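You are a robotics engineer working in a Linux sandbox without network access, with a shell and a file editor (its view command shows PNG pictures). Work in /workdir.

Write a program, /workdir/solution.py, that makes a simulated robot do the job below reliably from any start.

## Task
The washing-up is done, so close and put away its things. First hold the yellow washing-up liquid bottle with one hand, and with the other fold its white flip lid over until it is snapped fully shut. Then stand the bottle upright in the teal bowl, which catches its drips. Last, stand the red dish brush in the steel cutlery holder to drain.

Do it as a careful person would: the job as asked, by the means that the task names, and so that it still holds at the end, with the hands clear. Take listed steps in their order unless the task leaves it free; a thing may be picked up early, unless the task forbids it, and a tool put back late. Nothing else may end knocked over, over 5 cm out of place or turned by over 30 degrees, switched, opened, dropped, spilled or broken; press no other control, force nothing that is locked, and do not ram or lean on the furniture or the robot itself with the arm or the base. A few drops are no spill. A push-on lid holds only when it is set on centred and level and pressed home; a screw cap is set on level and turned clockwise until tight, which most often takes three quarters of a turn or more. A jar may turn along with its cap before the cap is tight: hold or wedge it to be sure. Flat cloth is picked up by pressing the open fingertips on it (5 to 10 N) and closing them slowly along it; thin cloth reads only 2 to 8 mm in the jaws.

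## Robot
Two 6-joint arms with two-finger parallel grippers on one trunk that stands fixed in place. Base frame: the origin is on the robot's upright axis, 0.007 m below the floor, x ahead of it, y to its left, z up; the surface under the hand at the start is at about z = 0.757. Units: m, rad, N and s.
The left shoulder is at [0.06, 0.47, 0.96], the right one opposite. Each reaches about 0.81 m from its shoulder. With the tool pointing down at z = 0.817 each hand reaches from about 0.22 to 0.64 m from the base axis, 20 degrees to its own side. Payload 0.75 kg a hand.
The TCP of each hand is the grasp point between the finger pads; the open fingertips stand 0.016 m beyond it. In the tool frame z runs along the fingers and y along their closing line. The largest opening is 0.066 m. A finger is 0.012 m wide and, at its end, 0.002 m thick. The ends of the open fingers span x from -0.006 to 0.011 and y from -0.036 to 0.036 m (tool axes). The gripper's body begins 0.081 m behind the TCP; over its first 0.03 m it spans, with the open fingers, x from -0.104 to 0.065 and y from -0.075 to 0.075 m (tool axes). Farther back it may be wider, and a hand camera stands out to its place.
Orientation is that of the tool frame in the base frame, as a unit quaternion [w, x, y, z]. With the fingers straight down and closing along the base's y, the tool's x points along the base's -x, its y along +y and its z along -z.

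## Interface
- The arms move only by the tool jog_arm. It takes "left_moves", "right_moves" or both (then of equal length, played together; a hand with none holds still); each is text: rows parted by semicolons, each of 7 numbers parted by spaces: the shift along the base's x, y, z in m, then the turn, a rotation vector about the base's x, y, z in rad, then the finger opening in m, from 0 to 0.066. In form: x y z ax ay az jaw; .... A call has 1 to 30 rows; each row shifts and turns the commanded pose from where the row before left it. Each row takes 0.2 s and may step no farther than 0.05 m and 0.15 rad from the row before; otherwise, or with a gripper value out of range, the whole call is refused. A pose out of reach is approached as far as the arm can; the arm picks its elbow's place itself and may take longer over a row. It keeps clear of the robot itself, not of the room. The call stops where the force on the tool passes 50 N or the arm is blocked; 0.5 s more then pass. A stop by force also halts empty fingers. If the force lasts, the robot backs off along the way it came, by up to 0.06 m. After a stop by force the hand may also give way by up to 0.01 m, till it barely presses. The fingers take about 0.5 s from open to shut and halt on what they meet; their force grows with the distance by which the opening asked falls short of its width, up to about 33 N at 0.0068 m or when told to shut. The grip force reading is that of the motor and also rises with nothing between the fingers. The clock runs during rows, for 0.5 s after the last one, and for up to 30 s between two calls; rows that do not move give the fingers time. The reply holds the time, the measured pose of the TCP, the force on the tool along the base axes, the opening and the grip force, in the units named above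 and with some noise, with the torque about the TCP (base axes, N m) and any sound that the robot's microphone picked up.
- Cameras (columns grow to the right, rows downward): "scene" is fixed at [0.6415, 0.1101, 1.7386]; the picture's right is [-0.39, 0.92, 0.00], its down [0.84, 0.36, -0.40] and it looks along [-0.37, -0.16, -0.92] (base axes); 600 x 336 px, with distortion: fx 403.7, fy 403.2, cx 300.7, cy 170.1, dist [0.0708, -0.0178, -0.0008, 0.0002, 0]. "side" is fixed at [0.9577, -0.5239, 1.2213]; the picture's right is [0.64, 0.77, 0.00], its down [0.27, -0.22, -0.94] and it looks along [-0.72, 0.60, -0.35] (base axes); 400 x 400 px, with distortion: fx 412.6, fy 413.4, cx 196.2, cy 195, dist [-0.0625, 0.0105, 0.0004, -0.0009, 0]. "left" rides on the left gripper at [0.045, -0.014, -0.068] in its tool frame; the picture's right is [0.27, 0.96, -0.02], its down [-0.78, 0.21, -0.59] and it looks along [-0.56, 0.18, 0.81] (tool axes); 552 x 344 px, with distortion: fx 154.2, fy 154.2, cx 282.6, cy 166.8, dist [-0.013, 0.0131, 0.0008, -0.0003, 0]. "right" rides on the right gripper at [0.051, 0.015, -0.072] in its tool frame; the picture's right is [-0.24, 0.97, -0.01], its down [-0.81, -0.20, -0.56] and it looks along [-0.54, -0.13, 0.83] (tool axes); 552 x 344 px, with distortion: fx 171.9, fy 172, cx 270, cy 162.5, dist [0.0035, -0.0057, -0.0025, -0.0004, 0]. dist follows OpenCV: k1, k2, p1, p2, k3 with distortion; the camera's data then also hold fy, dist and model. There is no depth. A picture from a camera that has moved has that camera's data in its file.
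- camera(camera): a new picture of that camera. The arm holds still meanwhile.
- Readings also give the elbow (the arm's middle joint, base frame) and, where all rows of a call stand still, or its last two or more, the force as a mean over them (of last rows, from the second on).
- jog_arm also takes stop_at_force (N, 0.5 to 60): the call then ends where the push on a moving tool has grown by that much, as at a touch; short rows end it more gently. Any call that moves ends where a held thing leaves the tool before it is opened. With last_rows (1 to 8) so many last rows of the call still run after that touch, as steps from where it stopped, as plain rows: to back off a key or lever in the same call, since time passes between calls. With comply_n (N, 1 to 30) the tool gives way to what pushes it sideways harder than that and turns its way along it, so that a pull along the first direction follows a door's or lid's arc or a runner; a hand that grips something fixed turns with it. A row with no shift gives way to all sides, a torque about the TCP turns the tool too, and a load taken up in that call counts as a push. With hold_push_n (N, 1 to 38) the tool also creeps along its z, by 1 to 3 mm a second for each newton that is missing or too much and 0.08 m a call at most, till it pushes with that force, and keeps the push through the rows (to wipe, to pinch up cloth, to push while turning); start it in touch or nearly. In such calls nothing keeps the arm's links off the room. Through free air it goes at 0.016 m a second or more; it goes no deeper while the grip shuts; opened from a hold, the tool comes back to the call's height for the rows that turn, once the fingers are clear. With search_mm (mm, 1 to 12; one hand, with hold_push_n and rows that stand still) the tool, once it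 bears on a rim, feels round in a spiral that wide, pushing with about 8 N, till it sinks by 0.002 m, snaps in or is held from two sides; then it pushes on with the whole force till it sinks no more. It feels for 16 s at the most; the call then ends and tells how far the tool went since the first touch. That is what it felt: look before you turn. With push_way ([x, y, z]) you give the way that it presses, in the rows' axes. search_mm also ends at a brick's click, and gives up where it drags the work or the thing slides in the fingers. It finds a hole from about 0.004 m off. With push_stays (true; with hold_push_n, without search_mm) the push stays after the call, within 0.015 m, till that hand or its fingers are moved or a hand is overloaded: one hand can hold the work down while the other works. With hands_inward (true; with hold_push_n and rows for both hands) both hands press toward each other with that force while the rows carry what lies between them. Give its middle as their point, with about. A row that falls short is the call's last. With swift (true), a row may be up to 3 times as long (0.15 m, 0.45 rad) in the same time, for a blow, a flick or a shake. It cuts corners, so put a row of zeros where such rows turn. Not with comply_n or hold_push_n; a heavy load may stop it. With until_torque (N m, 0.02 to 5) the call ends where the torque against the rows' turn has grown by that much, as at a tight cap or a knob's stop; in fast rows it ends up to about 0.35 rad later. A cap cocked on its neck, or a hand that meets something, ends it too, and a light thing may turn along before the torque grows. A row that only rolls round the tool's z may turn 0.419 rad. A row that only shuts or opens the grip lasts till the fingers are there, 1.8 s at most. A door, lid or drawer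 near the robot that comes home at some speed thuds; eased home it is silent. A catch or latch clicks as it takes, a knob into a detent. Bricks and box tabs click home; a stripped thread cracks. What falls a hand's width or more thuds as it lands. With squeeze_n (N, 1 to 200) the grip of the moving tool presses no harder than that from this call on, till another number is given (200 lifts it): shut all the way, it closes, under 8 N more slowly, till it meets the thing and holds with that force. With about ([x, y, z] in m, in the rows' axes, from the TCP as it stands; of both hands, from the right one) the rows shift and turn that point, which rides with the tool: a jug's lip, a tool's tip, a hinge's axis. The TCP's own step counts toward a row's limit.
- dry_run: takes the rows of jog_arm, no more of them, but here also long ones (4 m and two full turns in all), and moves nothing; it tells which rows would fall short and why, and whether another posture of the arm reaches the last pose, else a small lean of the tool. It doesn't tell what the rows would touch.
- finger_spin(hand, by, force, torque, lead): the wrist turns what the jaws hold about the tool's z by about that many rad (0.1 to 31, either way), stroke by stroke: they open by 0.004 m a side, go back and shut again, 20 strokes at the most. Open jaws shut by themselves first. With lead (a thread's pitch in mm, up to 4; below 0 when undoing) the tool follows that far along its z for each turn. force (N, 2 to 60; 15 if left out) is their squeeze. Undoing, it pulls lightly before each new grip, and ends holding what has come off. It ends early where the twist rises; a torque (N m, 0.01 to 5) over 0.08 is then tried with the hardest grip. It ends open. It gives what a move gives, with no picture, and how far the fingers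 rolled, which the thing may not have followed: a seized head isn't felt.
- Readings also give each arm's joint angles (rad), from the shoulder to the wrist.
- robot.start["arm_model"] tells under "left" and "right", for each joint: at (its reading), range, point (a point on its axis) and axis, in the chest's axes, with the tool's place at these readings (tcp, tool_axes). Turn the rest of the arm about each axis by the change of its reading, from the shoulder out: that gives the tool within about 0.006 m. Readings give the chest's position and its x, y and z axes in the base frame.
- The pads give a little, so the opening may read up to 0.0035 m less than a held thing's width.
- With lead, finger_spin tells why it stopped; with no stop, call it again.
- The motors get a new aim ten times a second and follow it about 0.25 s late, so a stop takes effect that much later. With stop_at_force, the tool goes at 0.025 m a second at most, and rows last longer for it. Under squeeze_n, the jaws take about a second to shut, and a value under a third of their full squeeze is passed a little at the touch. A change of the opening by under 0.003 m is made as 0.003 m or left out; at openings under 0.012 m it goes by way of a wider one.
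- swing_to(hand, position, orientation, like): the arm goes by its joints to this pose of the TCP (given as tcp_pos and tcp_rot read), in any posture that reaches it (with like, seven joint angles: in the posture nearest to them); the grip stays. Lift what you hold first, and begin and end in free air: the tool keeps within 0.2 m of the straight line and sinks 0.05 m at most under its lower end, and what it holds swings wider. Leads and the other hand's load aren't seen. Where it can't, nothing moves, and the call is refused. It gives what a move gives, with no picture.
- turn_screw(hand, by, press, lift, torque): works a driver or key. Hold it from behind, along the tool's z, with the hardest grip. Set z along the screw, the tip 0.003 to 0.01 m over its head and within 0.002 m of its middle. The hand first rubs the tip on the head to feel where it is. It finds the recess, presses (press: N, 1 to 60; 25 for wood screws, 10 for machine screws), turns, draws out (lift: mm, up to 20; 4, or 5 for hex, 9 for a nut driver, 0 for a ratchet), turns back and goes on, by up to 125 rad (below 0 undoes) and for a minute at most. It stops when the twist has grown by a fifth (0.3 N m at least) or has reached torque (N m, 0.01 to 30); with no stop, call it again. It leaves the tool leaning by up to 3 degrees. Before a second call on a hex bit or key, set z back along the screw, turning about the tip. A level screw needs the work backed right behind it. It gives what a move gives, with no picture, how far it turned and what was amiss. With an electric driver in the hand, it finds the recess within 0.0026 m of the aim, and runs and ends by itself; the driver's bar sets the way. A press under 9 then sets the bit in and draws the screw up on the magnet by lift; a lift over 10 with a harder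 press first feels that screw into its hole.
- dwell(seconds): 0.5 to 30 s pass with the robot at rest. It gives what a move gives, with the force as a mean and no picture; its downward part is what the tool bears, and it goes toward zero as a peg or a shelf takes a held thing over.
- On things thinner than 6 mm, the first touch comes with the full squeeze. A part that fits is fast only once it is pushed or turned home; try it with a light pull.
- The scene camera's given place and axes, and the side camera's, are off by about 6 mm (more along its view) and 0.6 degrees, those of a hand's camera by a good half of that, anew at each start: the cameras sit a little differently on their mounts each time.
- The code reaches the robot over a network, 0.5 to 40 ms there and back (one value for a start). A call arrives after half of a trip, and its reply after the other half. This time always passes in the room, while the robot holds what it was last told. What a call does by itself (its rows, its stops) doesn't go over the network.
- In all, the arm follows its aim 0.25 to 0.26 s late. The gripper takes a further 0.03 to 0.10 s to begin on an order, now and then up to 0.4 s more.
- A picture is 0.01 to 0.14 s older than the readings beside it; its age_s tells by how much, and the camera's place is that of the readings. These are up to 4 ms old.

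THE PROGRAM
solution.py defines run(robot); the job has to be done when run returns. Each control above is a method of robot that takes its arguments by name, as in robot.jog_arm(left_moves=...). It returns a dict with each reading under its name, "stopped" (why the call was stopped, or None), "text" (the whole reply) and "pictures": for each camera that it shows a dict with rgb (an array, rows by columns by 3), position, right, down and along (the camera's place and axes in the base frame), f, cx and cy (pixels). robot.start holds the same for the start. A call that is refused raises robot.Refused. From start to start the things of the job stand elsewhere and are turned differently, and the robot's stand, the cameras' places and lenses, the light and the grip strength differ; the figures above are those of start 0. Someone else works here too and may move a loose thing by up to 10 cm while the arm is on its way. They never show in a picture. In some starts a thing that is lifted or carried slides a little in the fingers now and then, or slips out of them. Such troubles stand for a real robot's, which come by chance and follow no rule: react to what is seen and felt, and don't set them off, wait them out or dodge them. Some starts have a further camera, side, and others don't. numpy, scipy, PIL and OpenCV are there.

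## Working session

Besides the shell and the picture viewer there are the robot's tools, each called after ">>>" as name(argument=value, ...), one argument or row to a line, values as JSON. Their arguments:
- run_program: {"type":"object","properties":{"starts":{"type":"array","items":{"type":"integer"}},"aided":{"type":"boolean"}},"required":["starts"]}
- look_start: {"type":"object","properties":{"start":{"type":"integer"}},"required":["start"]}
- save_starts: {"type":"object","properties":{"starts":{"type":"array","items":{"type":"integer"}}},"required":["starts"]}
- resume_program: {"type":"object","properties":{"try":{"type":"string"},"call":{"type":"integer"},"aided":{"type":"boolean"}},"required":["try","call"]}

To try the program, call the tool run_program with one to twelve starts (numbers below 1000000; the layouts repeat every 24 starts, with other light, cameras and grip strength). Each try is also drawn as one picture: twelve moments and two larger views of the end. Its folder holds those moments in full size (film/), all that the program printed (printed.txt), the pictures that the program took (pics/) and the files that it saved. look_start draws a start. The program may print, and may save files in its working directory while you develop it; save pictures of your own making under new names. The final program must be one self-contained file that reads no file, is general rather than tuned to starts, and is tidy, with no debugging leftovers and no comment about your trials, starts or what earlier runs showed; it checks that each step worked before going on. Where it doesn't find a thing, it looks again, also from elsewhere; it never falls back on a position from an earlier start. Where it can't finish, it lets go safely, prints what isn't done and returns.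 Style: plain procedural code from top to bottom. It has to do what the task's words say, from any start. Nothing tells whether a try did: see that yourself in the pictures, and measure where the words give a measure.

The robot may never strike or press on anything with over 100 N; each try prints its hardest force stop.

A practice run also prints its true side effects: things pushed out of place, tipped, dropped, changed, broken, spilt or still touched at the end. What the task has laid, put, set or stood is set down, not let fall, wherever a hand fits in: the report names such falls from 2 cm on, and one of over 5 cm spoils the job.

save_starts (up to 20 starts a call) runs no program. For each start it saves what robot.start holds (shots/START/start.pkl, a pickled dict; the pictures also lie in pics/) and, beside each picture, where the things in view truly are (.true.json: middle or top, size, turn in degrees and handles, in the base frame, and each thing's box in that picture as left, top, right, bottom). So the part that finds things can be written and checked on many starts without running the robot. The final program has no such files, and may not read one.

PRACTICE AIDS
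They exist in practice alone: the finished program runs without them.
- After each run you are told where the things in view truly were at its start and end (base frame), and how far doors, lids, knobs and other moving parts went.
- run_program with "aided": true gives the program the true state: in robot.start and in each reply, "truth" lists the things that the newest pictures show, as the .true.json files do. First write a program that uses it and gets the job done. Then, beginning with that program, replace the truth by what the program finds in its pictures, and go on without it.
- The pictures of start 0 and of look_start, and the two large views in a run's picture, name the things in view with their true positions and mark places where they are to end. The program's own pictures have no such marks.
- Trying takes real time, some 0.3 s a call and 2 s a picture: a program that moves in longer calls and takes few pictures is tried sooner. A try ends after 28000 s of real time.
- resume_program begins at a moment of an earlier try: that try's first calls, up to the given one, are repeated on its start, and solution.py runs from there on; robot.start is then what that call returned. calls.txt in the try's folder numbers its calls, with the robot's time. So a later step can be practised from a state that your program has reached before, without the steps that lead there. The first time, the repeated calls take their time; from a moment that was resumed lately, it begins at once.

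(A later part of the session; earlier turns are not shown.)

View /workdir/pics/a.png

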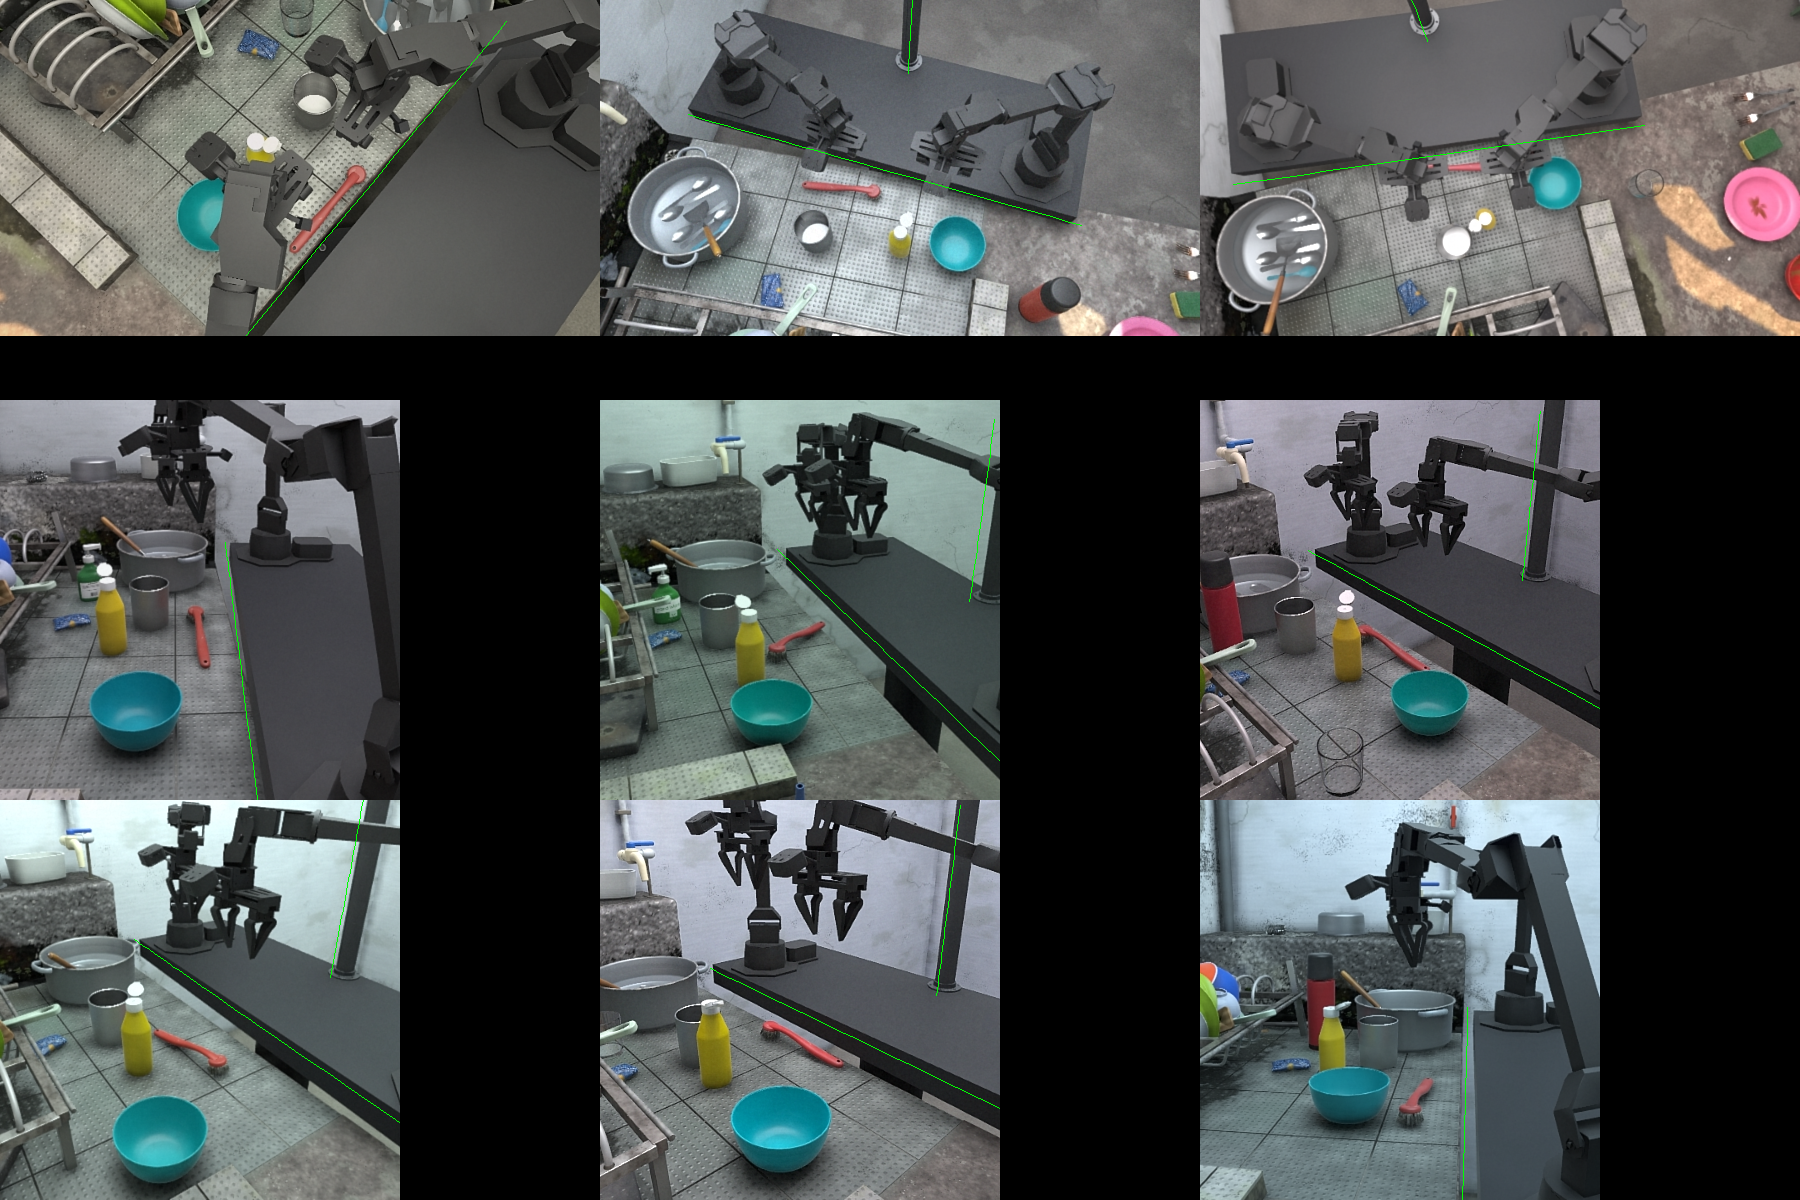

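```bash
cd /workdir; ls; ls dev runs; cat dev/common.py dev/lib0.py dev/lib1.py
```

```text
dev
pics
runs
shots
solution.py
start0
dev:
common.py
e1.py
e2.py
e3.py
e4.py
fit0.pkl
fit0.py
fit1.py
lib0.py
lib1.py
vis0.py

runs:
003_start0
004_start2
004_start3
004_start7
005_start2
005_start3
005_start7
006_start3
006_start7
007_start2
007_start3
007_start7
import json,pickle,glob,numpy as np,cv2
def truth(s):
    T={}
    for f in sorted(glob.glob(f'/workdir/shots/{s}/pics/*.true.json')):
        for t in json.load(open(f))['things']:
            T[t['name']]=t
    return T
def start(s): return pickle.load(open(f'/workdir/shots/{s}/start.pkl','rb'))
def proj(p,P):
    P=np.atleast_2d(np.array(P,float))-p['position']
    x=P@p['right']/(P@p['along']); y=P@p['down']/(P@p['along'])
    k1,k2,p1,p2,k3=p.get('dist',np.zeros(5)); r2=x*x+y*y
    g=1+k1*r2+k2*r2**2+k3*r2**3
    xd=x*g+2*p1*x*y+p2*(r2+2*x*x); yd=y*g+p1*(r2+2*y*y)+2*p2*x*y
    return np.c_[xd*p['f']+p['cx'],yd*p.get('fy',p['f'])+p['cy']]
def crop(p,P,half,out=300):
    u,v=proj(p,P)[0]
    d=np.linalg.norm(np.array(P)-p['position']); h=half*p['f']/d; s=out/(2*h)
    M=np.array([[s,0,out/2-s*u],[0,s,out/2-s*v]])
    return cv2.warpAffine(p['rgb'][:,:,::-1].copy(),M,(out,out),flags=cv2.INTER_CUBIC)
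def sheet(files,out,cols=3,size=(600,380)):
    ims=[]
    for f in files:
        im=cv2.imread(f) if isinstance(f,str) else f
        s=min(size[0]/im.shape[1],size[1]/im.shape[0]); im=cv2.resize(im,None,fx=s,fy=s,interpolation=cv2.INTER_CUBIC if s>1 else cv2.INTER_AREA)[:size[1],:size[0]]
        c=np.zeros((size[1],size[0],3),np.uint8); c[:im.shape[0],:im.shape[1]]=im
        if isinstance(f,str): cv2.putText(c,f.split('/')[-1][:-4],(5,18),0,0.55,(0,255,255),2)
        ims.append(c)
    while len(ims)%cols: ims.append(np.zeros_like(ims[0]))
    cv2.imwrite(out,np.vstack([np.hstack(ims[i:i+cols]) for i in range(0,len(ims),cols)]))
import pickle
import numpy as np, cv2
from scipy.spatial.transform import Rotation as Rot
def rot_of(q): return Rot.from_quat([q[1],q[2],q[3],q[0]]).as_matrix()
def quat_of(R):
    q=Rot.from_matrix(R).as_quat(); return [float(q[3]),float(q[0]),float(q[1]),float(q[2])]
def aim(az,pitch,roll=0):
    az,pitch,roll=np.radians([az,pitch,roll])
    z=np.array([np.cos(az)*np.cos(pitch),np.sin(az)*np.cos(pitch),-np.sin(pitch)])
    y=np.array([-np.sin(az),np.cos(az),0.]); x=np.cross(y,z)
    return np.c_[x,y,z]@Rot.from_rotvec([0,0,roll]).as_matrix()
S={}
LOG=[]
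def init(robot):
    S['robot']=robot; S['last']=robot.start; S['jaw']={h:0.066 for h in('left','right')}
    LOG.append(('start',robot.start))
def pose(h): return np.array(S['last'][h+'_tcp_pos']),rot_of(S['last'][h+'_tcp_rot'])
def show(h,tag=''):
    r=S['last']; print(tag,'t',r['t'],h,r[h+'_tcp_pos'],'F',r[h+'_force'],'open',r[h+'_opening'],r[h+'_finger_force'],'q',r[h+'_joint angles'],'stop',r['stopped'],{k:v for k,v in r.items() if not k.startswith(('left_','right_','chest')) and k not in('t','text','pictures','stopped','truth','arm_model')})
def jog(h,d=(0,0,0),w=(0,0,0),jaw=None,n=None,**kw):
    if jaw is not None: S['jaw'][h]=jaw
    d=np.array(d,float);w=np.array(w,float)
    n=n or int(max(1,np.ceil(np.linalg.norm(d)/0.03),np.ceil(np.linalg.norm(w)/0.12)))
    row=' '.join('%.5f'%v for v in [*(d/n),*(w/n),S['jaw'][h]])
    S['last']=S['robot'].jog_arm(**{h+'_moves':';'.join([row]*n)},**kw)
    return S['last']
def goto(h,p,R=None,**kw):
    p0,R0=pose(h)
    w=Rot.from_matrix(R@R0.T).as_rotvec() if R is not None else np.zeros(3)
    r=jog(h,np.array(p)-p0,w,**kw)
    p1,R1=pose(h)
    show(h,'goto err %s rot %s'%(np.round((p1-p)*1000,1),np.round(np.degrees(Rot.from_matrix(R1@(R if R is not None else R0).T).as_rotvec()),1)))
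    return r
def snap(*cams):
    for c in cams:
        r=S['robot'].camera(camera=c); LOG.append((c,r,S['last']))
    return r
def things(r): return {t['name']:t for t in r['truth']} if isinstance(r['truth'],list) else r['truth']
def dump(): pickle.dump(LOG,open('log.pkl','wb'))
SIGN={'left':-1,'right':1}
SH={'left':np.array([0.06,0.47,0.96]),'right':np.array([0.06,-0.47,0.96])}
L1,L2,L3,A1=np.hypot(0.05955,0.3),0.3,0.1997,np.arctan2(0.05955,0.3)
def Rx(a): c,s=np.cos(a),np.sin(a); return np.array([[1,0,0],[0,c,-s],[0,s,c]])
def Ry(a): c,s=np.cos(a),np.sin(a); return np.array([[c,0,s],[0,1,0],[-s,0,c]])
def Rz(a): c,s=np.cos(a),np.sin(a); return np.array([[c,-s,0],[s,c,0],[0,0,1]])
F2T=Ry(np.pi/2)
def fk(h,q):
    s=SIGN[h]; A=Rz(s*q[0]); e=SH[h]+A@Ry(q[1]+A1)@[0,0,L1]; F=A@Ry(q[1]+q[3]-np.pi/2); w=e+F[:,0]*L2
    R=F@Rx(s*q[4])@Ry(q[5])@Rx(s*q[6])@F2T
    return w+L3*R[:,2],R
def wrap(a): return (a+np.pi)%(2*np.pi)-np.pi
LO=np.array([-3.05,-1.81,0,0.04,-3.0,-1.8,-3.0]);HI=np.array([3.05,1.22,0,3.1,3.0,2.17,3.0])
def iks(h,p,R):
    s=SIGN[h]; w=np.array(p)-L3*R[:,2]-SH[h]; az=np.arctan2(w[1],w[0]); r=np.hypot(w[0],w[1]); d=np.hypot(r,w[2])
    if d>L1+L2-0.003: return []
    el=np.arctan2(w[2],r); a=np.arccos((L1*L1+d*d-L2*L2)/(2*L1*d)); b=np.arccos((L2*L2+d*d-L1*L1)/(2*L2*d))
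    q1=np.pi/2-el-a-A1; fp=b-el; q3=fp+np.pi/2-q1
    M=(Rz(az)@Ry(fp)).T@R@F2T.T
    q5=np.arccos(np.clip(M[0,0],-1,1)); q4=np.arctan2(M[1,0],-M[2,0]); q6=np.arctan2(M[0,1],M[0,2])
    out=[np.array([s*az,q1,0,q3,s*wrap(q4+k*np.pi),q5*(1-2*k),s*wrap(q6+k*np.pi)]) for k in(0,1)]
    return [q for q in out if np.all(q>=LO) and np.all(q<=HI)]
def swing(h,p,R,like=None):
    if like is None:
        c=iks(h,p,R)
        if not c: print('no ik',p); return False
        like=min(c,key=lambda q:abs(q[4])+0.5*abs(q[6]))
    try: S['last']=S['robot'].swing_to(hand=h,position=[float(v) for v in p],orientation=quat_of(R),like=[float(v) for v in like])
    except S['robot'].Refused as e: print('refused',e); return False
    p1,R1=pose(h)
    show(h,'swing err %s rot %s like %s'%(np.round((p1-p)*1000,1),np.round(np.degrees(Rot.from_matrix(R1@R.T).as_rotvec()),1),np.round(like,2)))
    return True
CALS={(0.423,-0.001):{'left':([-0.9,-0.5,0,2.3,0,0.1],[-1.7,-1,-0.6]),'right':([0,-0.1,0.2,0.8,0.4,-5.3],[4.7,-2.4,-0.1])},
(0.459,-0.002):{'left':([0.6,1,-0.6,-1.2,-1.1,-0.7],[-4.3,0.4,4.8]),'right':([1.5,0.6,-0.2,-4.3,-0.5,4.9],[-2.2,2.1,4.8])},
(0.442,-0.026):{'left':([0.5,0.2,0.1,-2.8,-0.7,-0.4],[-3.1,-3.1,1.1]),'right':([-0.1,0.2,0.3,1.4,-0.2,1.6],[5.6,-1.5,3.3])}}
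OUT=open('trace.txt','w')
def setcal(B):
    k=min(CALS,key=lambda k:np.hypot(k[0]-B[0],k[1]-B[1])); S['cal']={h:(np.insert(np.radians(a),2,0),np.array(b)/1000) for h,(a,b) in CALS[k].items()}
def joints(h): return np.array(S['last'][h+'_joint angles'])
def tpose(h):
    p,R=pose(h);q=joints(h);dq,sh=S['cal'][h];p0,R0=fk(h,q);p1,R1=fk(h,q+dq)
    return p+p1-p0+sh,R1@R0.T@R
def toread(h,p,R,near):
    dq,sh=S['cal'][h]; q=min(iks(h,p-sh,R),key=lambda q:np.abs(q-near).sum())-dq
    return (*fk(h,q),q)
def note(h,tag,p=None,R=None):
    r=S['last'];T=things(r);b=T.get('washing-up liquid bottle',{});l=T.get('flip lid',{});u=T.get('dish brush',{})
    p1,R1=tpose(h)
    ex={k:v for k,v in r.items() if not k.startswith(('left_','right_','chest')) and 'joints allow' not in k and k not in('t','text','pictures','truth','arm_model') and v is not None}
    print(tag,r['t'],h[0],np.round(p1,3) if p is None else 'e%s'%np.round((p1-p)*1000).astype(int),'' if R is None else 'r%.1f'%np.degrees(Rot.from_matrix(R1@R.T).magnitude()),'F',np.round(r[h+'_force']).astype(int),'o',r[h+'_opening'],r[h+'_finger_force'],'q',np.round(joints(h)[4:],2),'|',*((b.get('centre'),*lidinfo(b,l),'lid',l.get('now')) if not S.get('brush') else (u.get('centre'),u.get('yaw'),u.get('tilt'),u.get('foot_top_z'),u.get('handles'))),ex or '',file=OUT,flush=True)
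def tswing(h,p,R,near=np.zeros(7),tag='swing'):
    pr,Rr,q=toread(h,np.array(p),R,near)
    S['last']=S['robot'].swing_to(hand=h,position=pr.tolist(),orientation=quat_of(Rr),like=q.tolist()); note(h,tag,p,R)
def follow(h,way,tag='',**kw):
    p0,R0=pose(h);q=joints(h);rows=[]
    for p,R in way:
        p1,R1,q=toread(h,p,R,q)
        rows.append(' '.join('%.5f'%v for v in [*(p1-p0),*Rot.from_matrix(R1@R0.T).as_rotvec(),S['jaw'][h]]));p0,R0=p1,R1
    for i in range(0,len(rows),30): S['last']=S['robot'].jog_arm(**{h+'_moves':';'.join(rows[i:i+30])},**kw)
    note(h,tag,*way[-1])
def line(h,p,R,tag='',step=0.015,fix=0,**kw):
    for k in range(1+fix):
        p0,R0=tpose(h);w=Rot.from_matrix(R@R0.T).as_rotvec()
        if k and np.linalg.norm(p-p0)<0.002: break
        n=int(max(1,np.ceil(np.linalg.norm(p-p0)/step),np.ceil(np.linalg.norm(w)/0.06)))
        follow(h,[(p0+(p-p0)*t,Rot.from_rotvec(w*t).as_matrix()@R0) for t in np.arange(1,n+1)/n],tag,**kw)
def grip(h,o,**kw): jog(h,jaw=o,**kw); note(h,'grip')
Z=np.array([0,0,1.])

def lidinfo(b,l):
    if not l or not b: return ()
    a=np.array(l['axis']);u=np.cross(a,Z);v=np.array(l['pivot'])-0.017*u-b['centre']
    return 'yaw %.0f'%np.degrees(np.arctan2(-a[0],a[1])),'tilt',np.round(np.degrees(v[:2]/v[2])).astype(int)
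```

```bash
cd /workdir; cat dev/vis0.py dev/fit0.py dev/fit1.py
```

```text
from common import *
from lib0 import *
from scipy.optimize import least_squares
from scipy import ndimage as ndi
def tint(rgb,kind):
    im=cv2.GaussianBlur(rgb.astype(np.float32),(0,0),0.6); r,g,b=im[...,0],im[...,1],im[...,2]
    hsv=cv2.cvtColor(im/255,cv2.COLOR_RGB2HSV); h,s,v=hsv[...,0],hsv[...,1],hsv[...,2]
    if kind=='bottle': c=np.minimum(r,g)-b; core=(h>36)&(h<78)&(s>0.5)&(c>25)
    if kind=='bowl': c=np.minimum(g,b)-r; core=(h>158)&(h<202)&(s>0.45)&(c>25)
    if kind=='brush': c=r-np.maximum(g,b); core=((h>340)|(h<18))&(s>0.33)&(c>22)
    return c,core
def blob_edge(rgb,kind,near):
    c,core=tint(rgb,kind)
    hi=cv2.dilate(np.where(core,c,0),np.ones((5,5)))
    d=np.maximum(c,0)-0.5*np.maximum(hi,20); m=(d>0)&(hi>0)
    d=np.where(m,d,np.minimum(d,-1e-3))
    lab,n=ndi.label(m)
    if n==0: return np.zeros((0,2))
    cnt=np.bincount(lab[near>0],minlength=n+1); cnt[0]=0
    if cnt.max()<30: return np.zeros((0,2))
    m=ndi.binary_fill_holes(lab==cnt.argmax())
    y,x=np.nonzero(m[:,1:]!=m[:,:-1]); a=np.c_[x+d[y,x]/(d[y,x]-d[y,x+1]),y]
    y,x=np.nonzero(m[1:]!=m[:-1]); b=np.c_[x,y+d[y,x]/(d[y,x]-d[y+1,x])]
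    return np.r_[a,b]
def sd(pts,uv):
    H=uv[cv2.convexHull(uv.astype(np.float32),returnPoints=False)[:,0]]
    e=np.roll(H,-1,0)-H; n=np.c_[e[:,1],-e[:,0]]; n/=np.linalg.norm(n,axis=1)[:,None]+1e-12
    return (pts@n.T-(n*H).sum(1)).max(1)
A=np.linspace(0,2*np.pi,48,endpoint=False)
def rings(prof): return np.vstack([np.c_[a*np.cos(A),b*np.sin(A),np.full(len(A),z)] for z,a,b in prof])
def hullmask(p,P,grow=0):
    m=np.zeros(p['rgb'].shape[:2],np.uint8)
    D=P-p['position']; P=P[(D@p['along'])>0.33*np.linalg.norm(D,axis=1)]
    if len(P)>2:
        H=cv2.convexHull(np.round(proj(p,P)).astype(np.int32)); cv2.fillConvexPoly(m,H,1)
        if grow: cv2.polylines(m,[H],True,1,2*grow)
    return m
def finger(o,s):
    secs=[(0.017,-0.004,0.010,0.003),(-0.03,-0.012,0.016,0.020),(-0.042,-0.014,0.018,0.038),(-0.06,-0.016,0.02,0.042),(-0.08,-0.016,0.02,0.036)]
    z=np.linspace(-0.08,0.017,30); S_=np.array(secs)[::-1]
    x0,x1,t=[np.interp(z,S_[:,0],S_[:,i]) for i in(1,2,3)]
    return np.stack([np.c_[x,s*(o/2+y),z] for x in(x0,x1) for y in(0*t,t/2,t)],1)
def finger_mask(p,l,h,grow=5):
    P=np.array(l[h+'_tcp_pos']);R=rot_of(l[h+'_tcp_rot']);m=0
    for s in(-1,1):
        F=finger(l[h+'_opening'],s)@R.T+P
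        for i in range(len(F)-1): m=m|hullmask(p,F[i:i+2].reshape(-1,3),grow)
    return m
def moved(p,x,about):
    Q=Rot.from_rotvec(x[3:]).as_matrix()
    return dict(p,position=about+x[:3]+Q@(p['position']-about),right=Q@p['right'],down=Q@p['down'],along=Q@p['along'])
from vis0 import *
from scipy.sparse import lil_matrix
import sys
runs=[('003_start0',0),('004_start2',2),('004_start3',3),('004_start7',7)]
BX=np.array([-0.125,-0.12,-0.11,-0.08,-0.05,-0.02,0.01,0.04,0.065,0.09])
sh0=np.r_[0.0255,0.032,0.108,0.155,0.016,0.017,0.162,0.018,0.006,  0.04,0.058,0.068,0.073,0.076,0.075,
  [0.004,0.008,0.01,0.011,0.012,0.011,0.009,0.007,0.007,0.007],[0.008,0.008,0.008,0.011,0.015,0.02,0.025,0.03,0.032,0.032],0.102,0.02,0.028]
def models(s):
    a,b,z1,z2,ra,rb,zc,rc,ch=s[:9]
    body=rings([(0,a-ch,b-ch),(ch,a,b),(z1,a,b),(z2,ra,rb)]); neck=rings([(z2-0.005,0.0145,0.0145),(zc+0.003,0.0145,0.0145)]); cap=rings([(zc,rc,rc),(0.18,rc,rc)])
    bowl=rings([(z,r,r) for z,r in zip([0,0.018,0.037,0.056,s[14]],s[9:14])])
    w=s[15:25];z=s[25:35];a_=A[::4]
    sec=[np.c_[np.full(12,x),ww*np.cos(a_),zz+0.75*ww*np.sin(a_)] for x,ww,zz in zip(BX,w,z)]
    br=[np.r_[sec[i],sec[i+1]] for i in range(9)]+[rings([(s[37]-0.004,s[36],s[36]),(s[37]+0.004,s[36],s[36]),(s[37]+0.011,0.01,0.01)])+[s[35],0,0]]
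    return dict(body=body,neck=neck,cap=cap,bowl=bowl,brush=br)
def place(P,t): return P@Rz(np.radians(t['yaw'])).T+[t['centre'][0],t['centre'][1],t['foot_top_z'][0]]
N={'bottle':'washing-up liquid bottle','bowl':'teal bowl','brush':'dish brush'}
V=[];M=models(sh0)
for run,s in runs:
    T=truth(s); L=pickle.load(open(f'../runs/{run}/log.pkl','rb'))
    for c,r,l in L[1:]+[(c,L[0][1],L[0][1]) for c in('left','right','side')]:
        p=r['pictures'][c]
        if s==0 and c in('scene','side','right') and l['t']>0: continue
        fm=finger_mask(p,l,c) if c in SIGN else np.zeros(p['rgb'].shape[:2],np.uint8)
        E={}
        lid=hullmask(p,np.array(T['flip lid']['centre'])+rings([(-0.01,0.024,0.024),(0.012,0.024,0.024)]),6)
        for k,P in(('bottle',M['body']),('bowl',M['bowl']),('brush',np.vstack(M['brush']))):
            e=blob_edge(p['rgb'],k,hullmask(p,place(P,T[N[k]]),8))
            ij=np.round(e).astype(int); e=e[(fm|(lid if l['t']==0 or s else 0))[ij[:,1],ij[:,0]]==0]
            if len(e)>40: E[k]=e[::max(1,len(e)//120)]
        if E: V.append(dict(p=p,E=E,T=T,c=c,l=l,s=s,about=np.array(l[c+'_tcp_pos']) if c in SIGN else p['position'],fm=fm))
def res(v,x,M):
    p=moved(v['p'],x,v['about']);T=v['T'];o=[]
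    for k,e in v['E'].items():
        f=lambda P: sd(e,proj(p,place(P,T[N[k]])))
        o.append(np.maximum(np.minimum(f(M['body']),f(M['neck'])),-f(M['cap'])) if k=='bottle' else f(M['bowl']) if k=='bowl' else np.min([f(b) for b in M['brush']],0))
    return np.r_[np.concatenate(o),x[:3]/0.012,x[3:]/(0.1 if v['c'] in SIGN else 0.02)]
if __name__=='__main__':
    X=[]
    for v in V:
        x=np.zeros(6)
        for fs in(5,1): x=least_squares(lambda x:res(v,x,M),x,loss='cauchy',f_scale=fs,x_scale=[.01]*3+[.03]*3,max_nfev=30).x
        X.append(x)
    ns=len(sh0); x0=np.r_[sh0,np.ravel(X)]
    def F(x):
        M=models(x[:ns]); return np.r_[np.concatenate([res(v,x[ns+6*i:ns+6*i+6],M) for i,v in enumerate(V)]),(x[:ns]-sh0)/0.005]
    lens=[len(res(v,X[i],M)) for i,v in enumerate(V)];off=np.r_[0,np.cumsum(lens)]
    x=x0
    for it in range(10):
        r=F(x);J=np.zeros((len(r),len(x)))
        for j in range(ns): d=x.copy();d[j]+=1e-5;J[:,j]=(F(d)-r)/1e-5
        for j in range(6):
            d=x.copy();d[ns+j::6]+=1e-5;g=(F(d)-r)/1e-5
            for i in range(len(V)): J[off[i]:off[i+1],ns+6*i+j]=g[off[i]:off[i+1]]
        w=1/(1+(r/0.6)**2)
        for i in range(len(V)): w[off[i+1]-6:off[i+1]]=1
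        w[-ns:]=1
        x=x-np.linalg.solve(J.T@(J*w[:,None]),J.T@(w*r))
    print(np.median(abs(r)))
    np.set_printoptions(suppress=True,linewidth=200)
    print(np.round(x[:ns]*1000,1)); M=models(x[:ns]); ims=[]
    out=[]
    for i,v in enumerate(V):
        xi=x[ns+6*i:ns+6*i+6]
        if v['s'] in(2,7): print(v['s'],v['c'],''.join(k[:3] for k in v['E']),np.round(xi[:3]*1000,1),np.round(np.degrees(xi[3:]),1),'tool',np.round(np.degrees(rot_of(v['l'][v['c']+'_tcp_rot']).T@xi[3:]),1) if v['c'] in SIGN else '',round(np.median(abs(res(v,xi,M))),2))
        out.append((v['s'],v['c'],list(v['E']),xi,v['l'].get(v['c']+'_joint angles')))
        im=v['p']['rgb'][:,:,::-1].copy(); p=moved(v['p'],xi,v['about'])
        cv2.drawContours(im,cv2.findContours(v['fm'],cv2.RETR_LIST,1)[0],-1,(255,0,255),1)
        for k,P in [('bottle',M['body']),('bottle',M['cap']),('bowl',M['bowl'])]+[('brush',b) for b in M['brush']]:
            if k in v['E']: cv2.polylines(im,[cv2.convexHull(np.round(proj(p,place(P,v['T'][N[k]]))*16).astype(np.int32))],True,(255,0,0),1,cv2.LINE_AA,4)
        ims.append(im)
    pickle.dump(out,open('fit0.pkl','wb'))
    sheet([ims[i] for i in(2,3,4,10,13,27,40,55,70)],'../pics/a.png')
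from fit0 import *
np.set_printoptions(suppress=True,linewidth=200)
sh=np.array([24.9,31.5,116.3,156.8,13.1,17.1,162.1,16.8,9.,37.1,60.1,68.9,75.1,77.7,75.5,5.2,10.4,11.7,12.4,12.5,10.8,8.6,8.1,9.3,11.7,8.9,7.8,10.1,12.4,15.9,22.1,29.5,35.1,36.9,33.2,97.3,20.4,30.7])/1000
M=models(sh)
out=pickle.load(open('fit0.pkl','rb'))
def corr(v,y,mode):
    h=v['c'];q=np.array(v['l'][h+'_joint angles']);p0,R0=fk(h,q)
    dq=np.insert(y[:6],2,0)
    if mode>=2:
        dq[1]+=y[15]*(np.hypot(*(p0-SH[h])[:2])-0.5); dq[5]+=y[16]*(R0[:,2]@np.cross([0,0,1],(Rz(SIGN[h]*q[0])@Ry(q[1]+q[3]-np.pi/2)@Rx(SIGN[h]*q[4]))[:,1]))
    p1,R1=fk(h,q+dq)
    return np.r_[p1-p0+R1@y[6:9]+(y[12:15] if mode else 0),Rot.from_matrix(R1@Rot.from_rotvec(y[9:12]).as_matrix()@R0.T).as_rotvec()]
sig=np.r_[[0.04]*6,[0.003]*3,[0.006]*3,[0.03]*3,0.05,0.02]
for s in(2,3,7):
    for h in SIGN:
        I=[i for i,v in enumerate(V) if v['s']==s and v['c']==h]
        for mode in(0,1,2):
            y=least_squares(lambda y:np.r_[np.concatenate([(corr(V[i],y,mode)-out[i][3])/np.r_[[.003]*3,[.007]*3] for i in I]),y/sig],np.zeros(17),loss='soft_l1').x
            f=lambda y:np.r_[np.concatenate([res(V[i],corr(V[i],y,mode),M)[:-6] for i in I]),y/sig]
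            r=least_squares(f,y,loss='cauchy',f_scale=1,x_scale=sig,max_nfev=12);y=r.x
            print(s,h,mode,'med %.2f'%np.median(abs(r.fun)),'dq',np.round(np.degrees(y[:6]),1),'mount',np.round(y[6:9]*1000,1),np.round(np.degrees(y[9:12]),1),'shift',np.round(y[12:15]*1000,1),np.round(y[15:],3))
```

```bash
cd /workdir; cat dev/e2.py dev/e3.py dev/e4.py
```

```text
def run(robot):
    init(robot)
    T=things(robot.start)
    B=np.array(T['washing-up liquid bottle']['centre'])
    for h in SIGN:
        s=SIGN[h]; swing(h,[0.33,-s*0.45,1.15],aim(0,70))
    snap('scene')
    for h in SIGN:
        s=SIGN[h]
        v=B-SH[h]; nat=np.degrees(np.arctan2(v[1],v[0]))
        u=v/np.linalg.norm(v[:2]); u[2]=0
        for back,z,dev,pitch,roll in [(0.15,1.1,0,90,0),(0.15,1.05,0,85,60),(0.15,1.05,0,85,-60),(0.1,1.03,0,65,0),(0.1,1.03,30,55,0),(0.1,1.03,-30,55,0),(0.2,1.0,0,65,0),(0.08,1.03,25,35,170),(0.08,1.03,-25,35,170),(0.05,1.03,-25,15,170),(0.05,1.03,25,15,-170),(0.0,1.1,0,45,90),(0.0,1.1,0,45,-90)]:
            p=B-u*back; p[2]=z
            if swing(h,p,aim(nat+dev,pitch,roll)):
                jog(h); snap(h)
        swing(h,[0.33,-s*0.45,1.15],aim(0,70))
    dump()
def run(robot):
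    init(robot)
    T=things(robot.start);b=T['washing-up liquid bottle']
    B=np.array(b['centre'][:2]+[b['foot_top_z'][0]]); setcal(B); W=np.array(T['bowl']['top'])
    nat={h:np.degrees(np.arctan2(*(B-SH[h])[1::-1])) for h in SIGN}
    tswing('right',[0.33,-0.3,1.1],aim(30,70))
    PAD=np.array([0.003,0,0.0])
    R=aim(nat['left']+20,5); cap=B+0.150*Z
    tswing('left',cap-0.09*R[:,2]+0.07*Z,R)
    jog('left');note('left','still',cap-0.09*R[:,2]+0.07*Z)
    line('left',cap-R@PAD-0.07*R[:,2],R,'pre',fix=2)
    line('left',cap-R@PAD,R,'in',fix=2)
    grip('left',0,squeeze_n=12)
    for d in (-40,-10):
        R=aim(nat['left']+d,5); line('left',cap-R@PAD,R,'turn')
    snap('left','side')
    T=things(S['last']);l=T['flip lid'];piv=np.array(l['pivot']);yaw=np.arctan2(-l['axis'][0],l['axis'][1]);u=np.array([np.cos(yaw),np.sin(yaw),0])
    R2=aim(nat['right']+15,50); TIP=np.array([0.003,0,0.012])
    print('delta',np.degrees(wrap(yaw+np.pi-np.radians(nat['right']+15))),file=OUT)
    grip('right',0.0)
    arc=lambda a,r: piv+r*(np.cos(np.radians(a))*u+np.sin(np.radians(a))*Z)-R2@TIP
    tswing('right',arc(45,0.12),R2)
    line('right',arc(-3,0.07),R2,'behind',fix=2)
    snap('right','side')
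    for a,r in((-5,0.04),(20,0.03),(50,0.028),(80,0.028),(110,0.028),(135,0.03)):
        line('right',arc(a,r),R2,'arc%d'%a,step=0.008)
        if a in(20,80): snap('side')
    snap('left','right','side')
    line('right',arc(145,0.032),R2,'over')
    for i in range(14):
        r=jog('right',[0,0,-0.004]); note('right','press')
        if 'click' in r['text']: print(r['text'],file=OUT); break
    snap('left','right','side')
    jog('right',[0,0,0.004*i+0.02]); note('right','up')
    line('right',arc(40,0.1),R2,'away')
    snap('left','right')
    tswing('right',[0.33,-0.3,1.1],aim(30,70))
    line('left',cap-R@PAD+0.11*Z,R,'lift')
    R=aim(np.degrees(np.arctan2(*(W-SH['left'])[1::-1]))-15,5)
    line('left',W+0.255*Z-R@PAD,R,'carry',fix=2)
    line('left',W+0.164*Z-R@PAD,R,'lower',fix=2)
    for i in range(7):
        r=jog('left',[0,0,-0.004]); note('left','down')
    grip('left',0.066)
    p,_=tpose('left'); line('left',p-0.03*R[:,2]+0.07*Z,R,'off')
    snap('side')
    dump()
def run(robot):
    init(robot); S['brush']=1
    T=things(robot.start);b=T['washing-up liquid bottle'];u=T['dish brush']
    B=np.array(b['centre'][:2]+[b['foot_top_z'][0]]); setcal(B); H=np.array(T['spoon holder']['top'])
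    O=np.array(u['centre'][:2]+[B[2]]);Q=Rz(np.radians(u['yaw']))
    lean={0.423:8,0.459:16,0.442:28}[B[0]]
    tswing('left',[0.35,0.1,1.0],aim(-60,50))
    c=pose('left')[0]
    for d in ([0,0,0.1],0,0,0,[0,0,-0.1],0,0,[0.1,0,0],0,[0,0.1,0],0,[0,0,0.1],[-0.1,-0.1,-0.1]):
        d=np.zeros(3)+d; jog('left',d,n=5); c=c+d; print('cmd',d,np.round((pose('left')[0]-c)*1000,1),S['last']['left_force'],file=OUT)
    PAD=np.array([0.003,0,0.006]); g=np.array([0.04,0,0.034])
    R=aim(u['yaw'],105); G=O+Q@g
    grip('right',0.04)
    tswing('right',G-R@PAD-0.12*R[:,2],R)
    line('right',G-R@PAD-0.05*R[:,2],R,'pre',fix=2); snap('right')
    line('right',G-R@PAD,R,'in',fix=2)
    grip('right',0); snap('right','side')
    p,R=tpose('right'); Qh=R.T@Q; foot=R.T@(O+Q@[-0.125,0,0.008]-p)
    line('right',p+0.05*Z,R,'lift');line('right',p+0.28*Z,R,'lift')
    az=np.degrees(np.arctan2(*(H-SH['right'])[1::-1])); f=np.array([np.cos(np.radians(az)),np.sin(np.radians(az)),0])
    R=aim(az,15+lean+4)
    off=0.047-0.008/np.cos(np.radians(lean))-0.111*np.tan(np.radians(lean))-0.003
    P=H+f*off-R@foot
    tswing('right',P+0.17*Z-f*off,R)
    line('right',P+0.14*Z-f*off,R,'over',fix=2); snap('right','left','side','scene')
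    line('right',P+0.015*Z,R,'down',fix=2)
    for i in range(6): jog('right',[0,0,-0.004]); note('right','down')
    snap('left','side')
    grip('right',0.024); jog('right',n=3); note('right','wait');grip('right',0.05); jog('right',n=5); note('right','wait')
    line('right',P-0.1*R[:,2],R,'off'); jog('right',n=15); note('right','wait')
    snap('left','side')
    dump()
```

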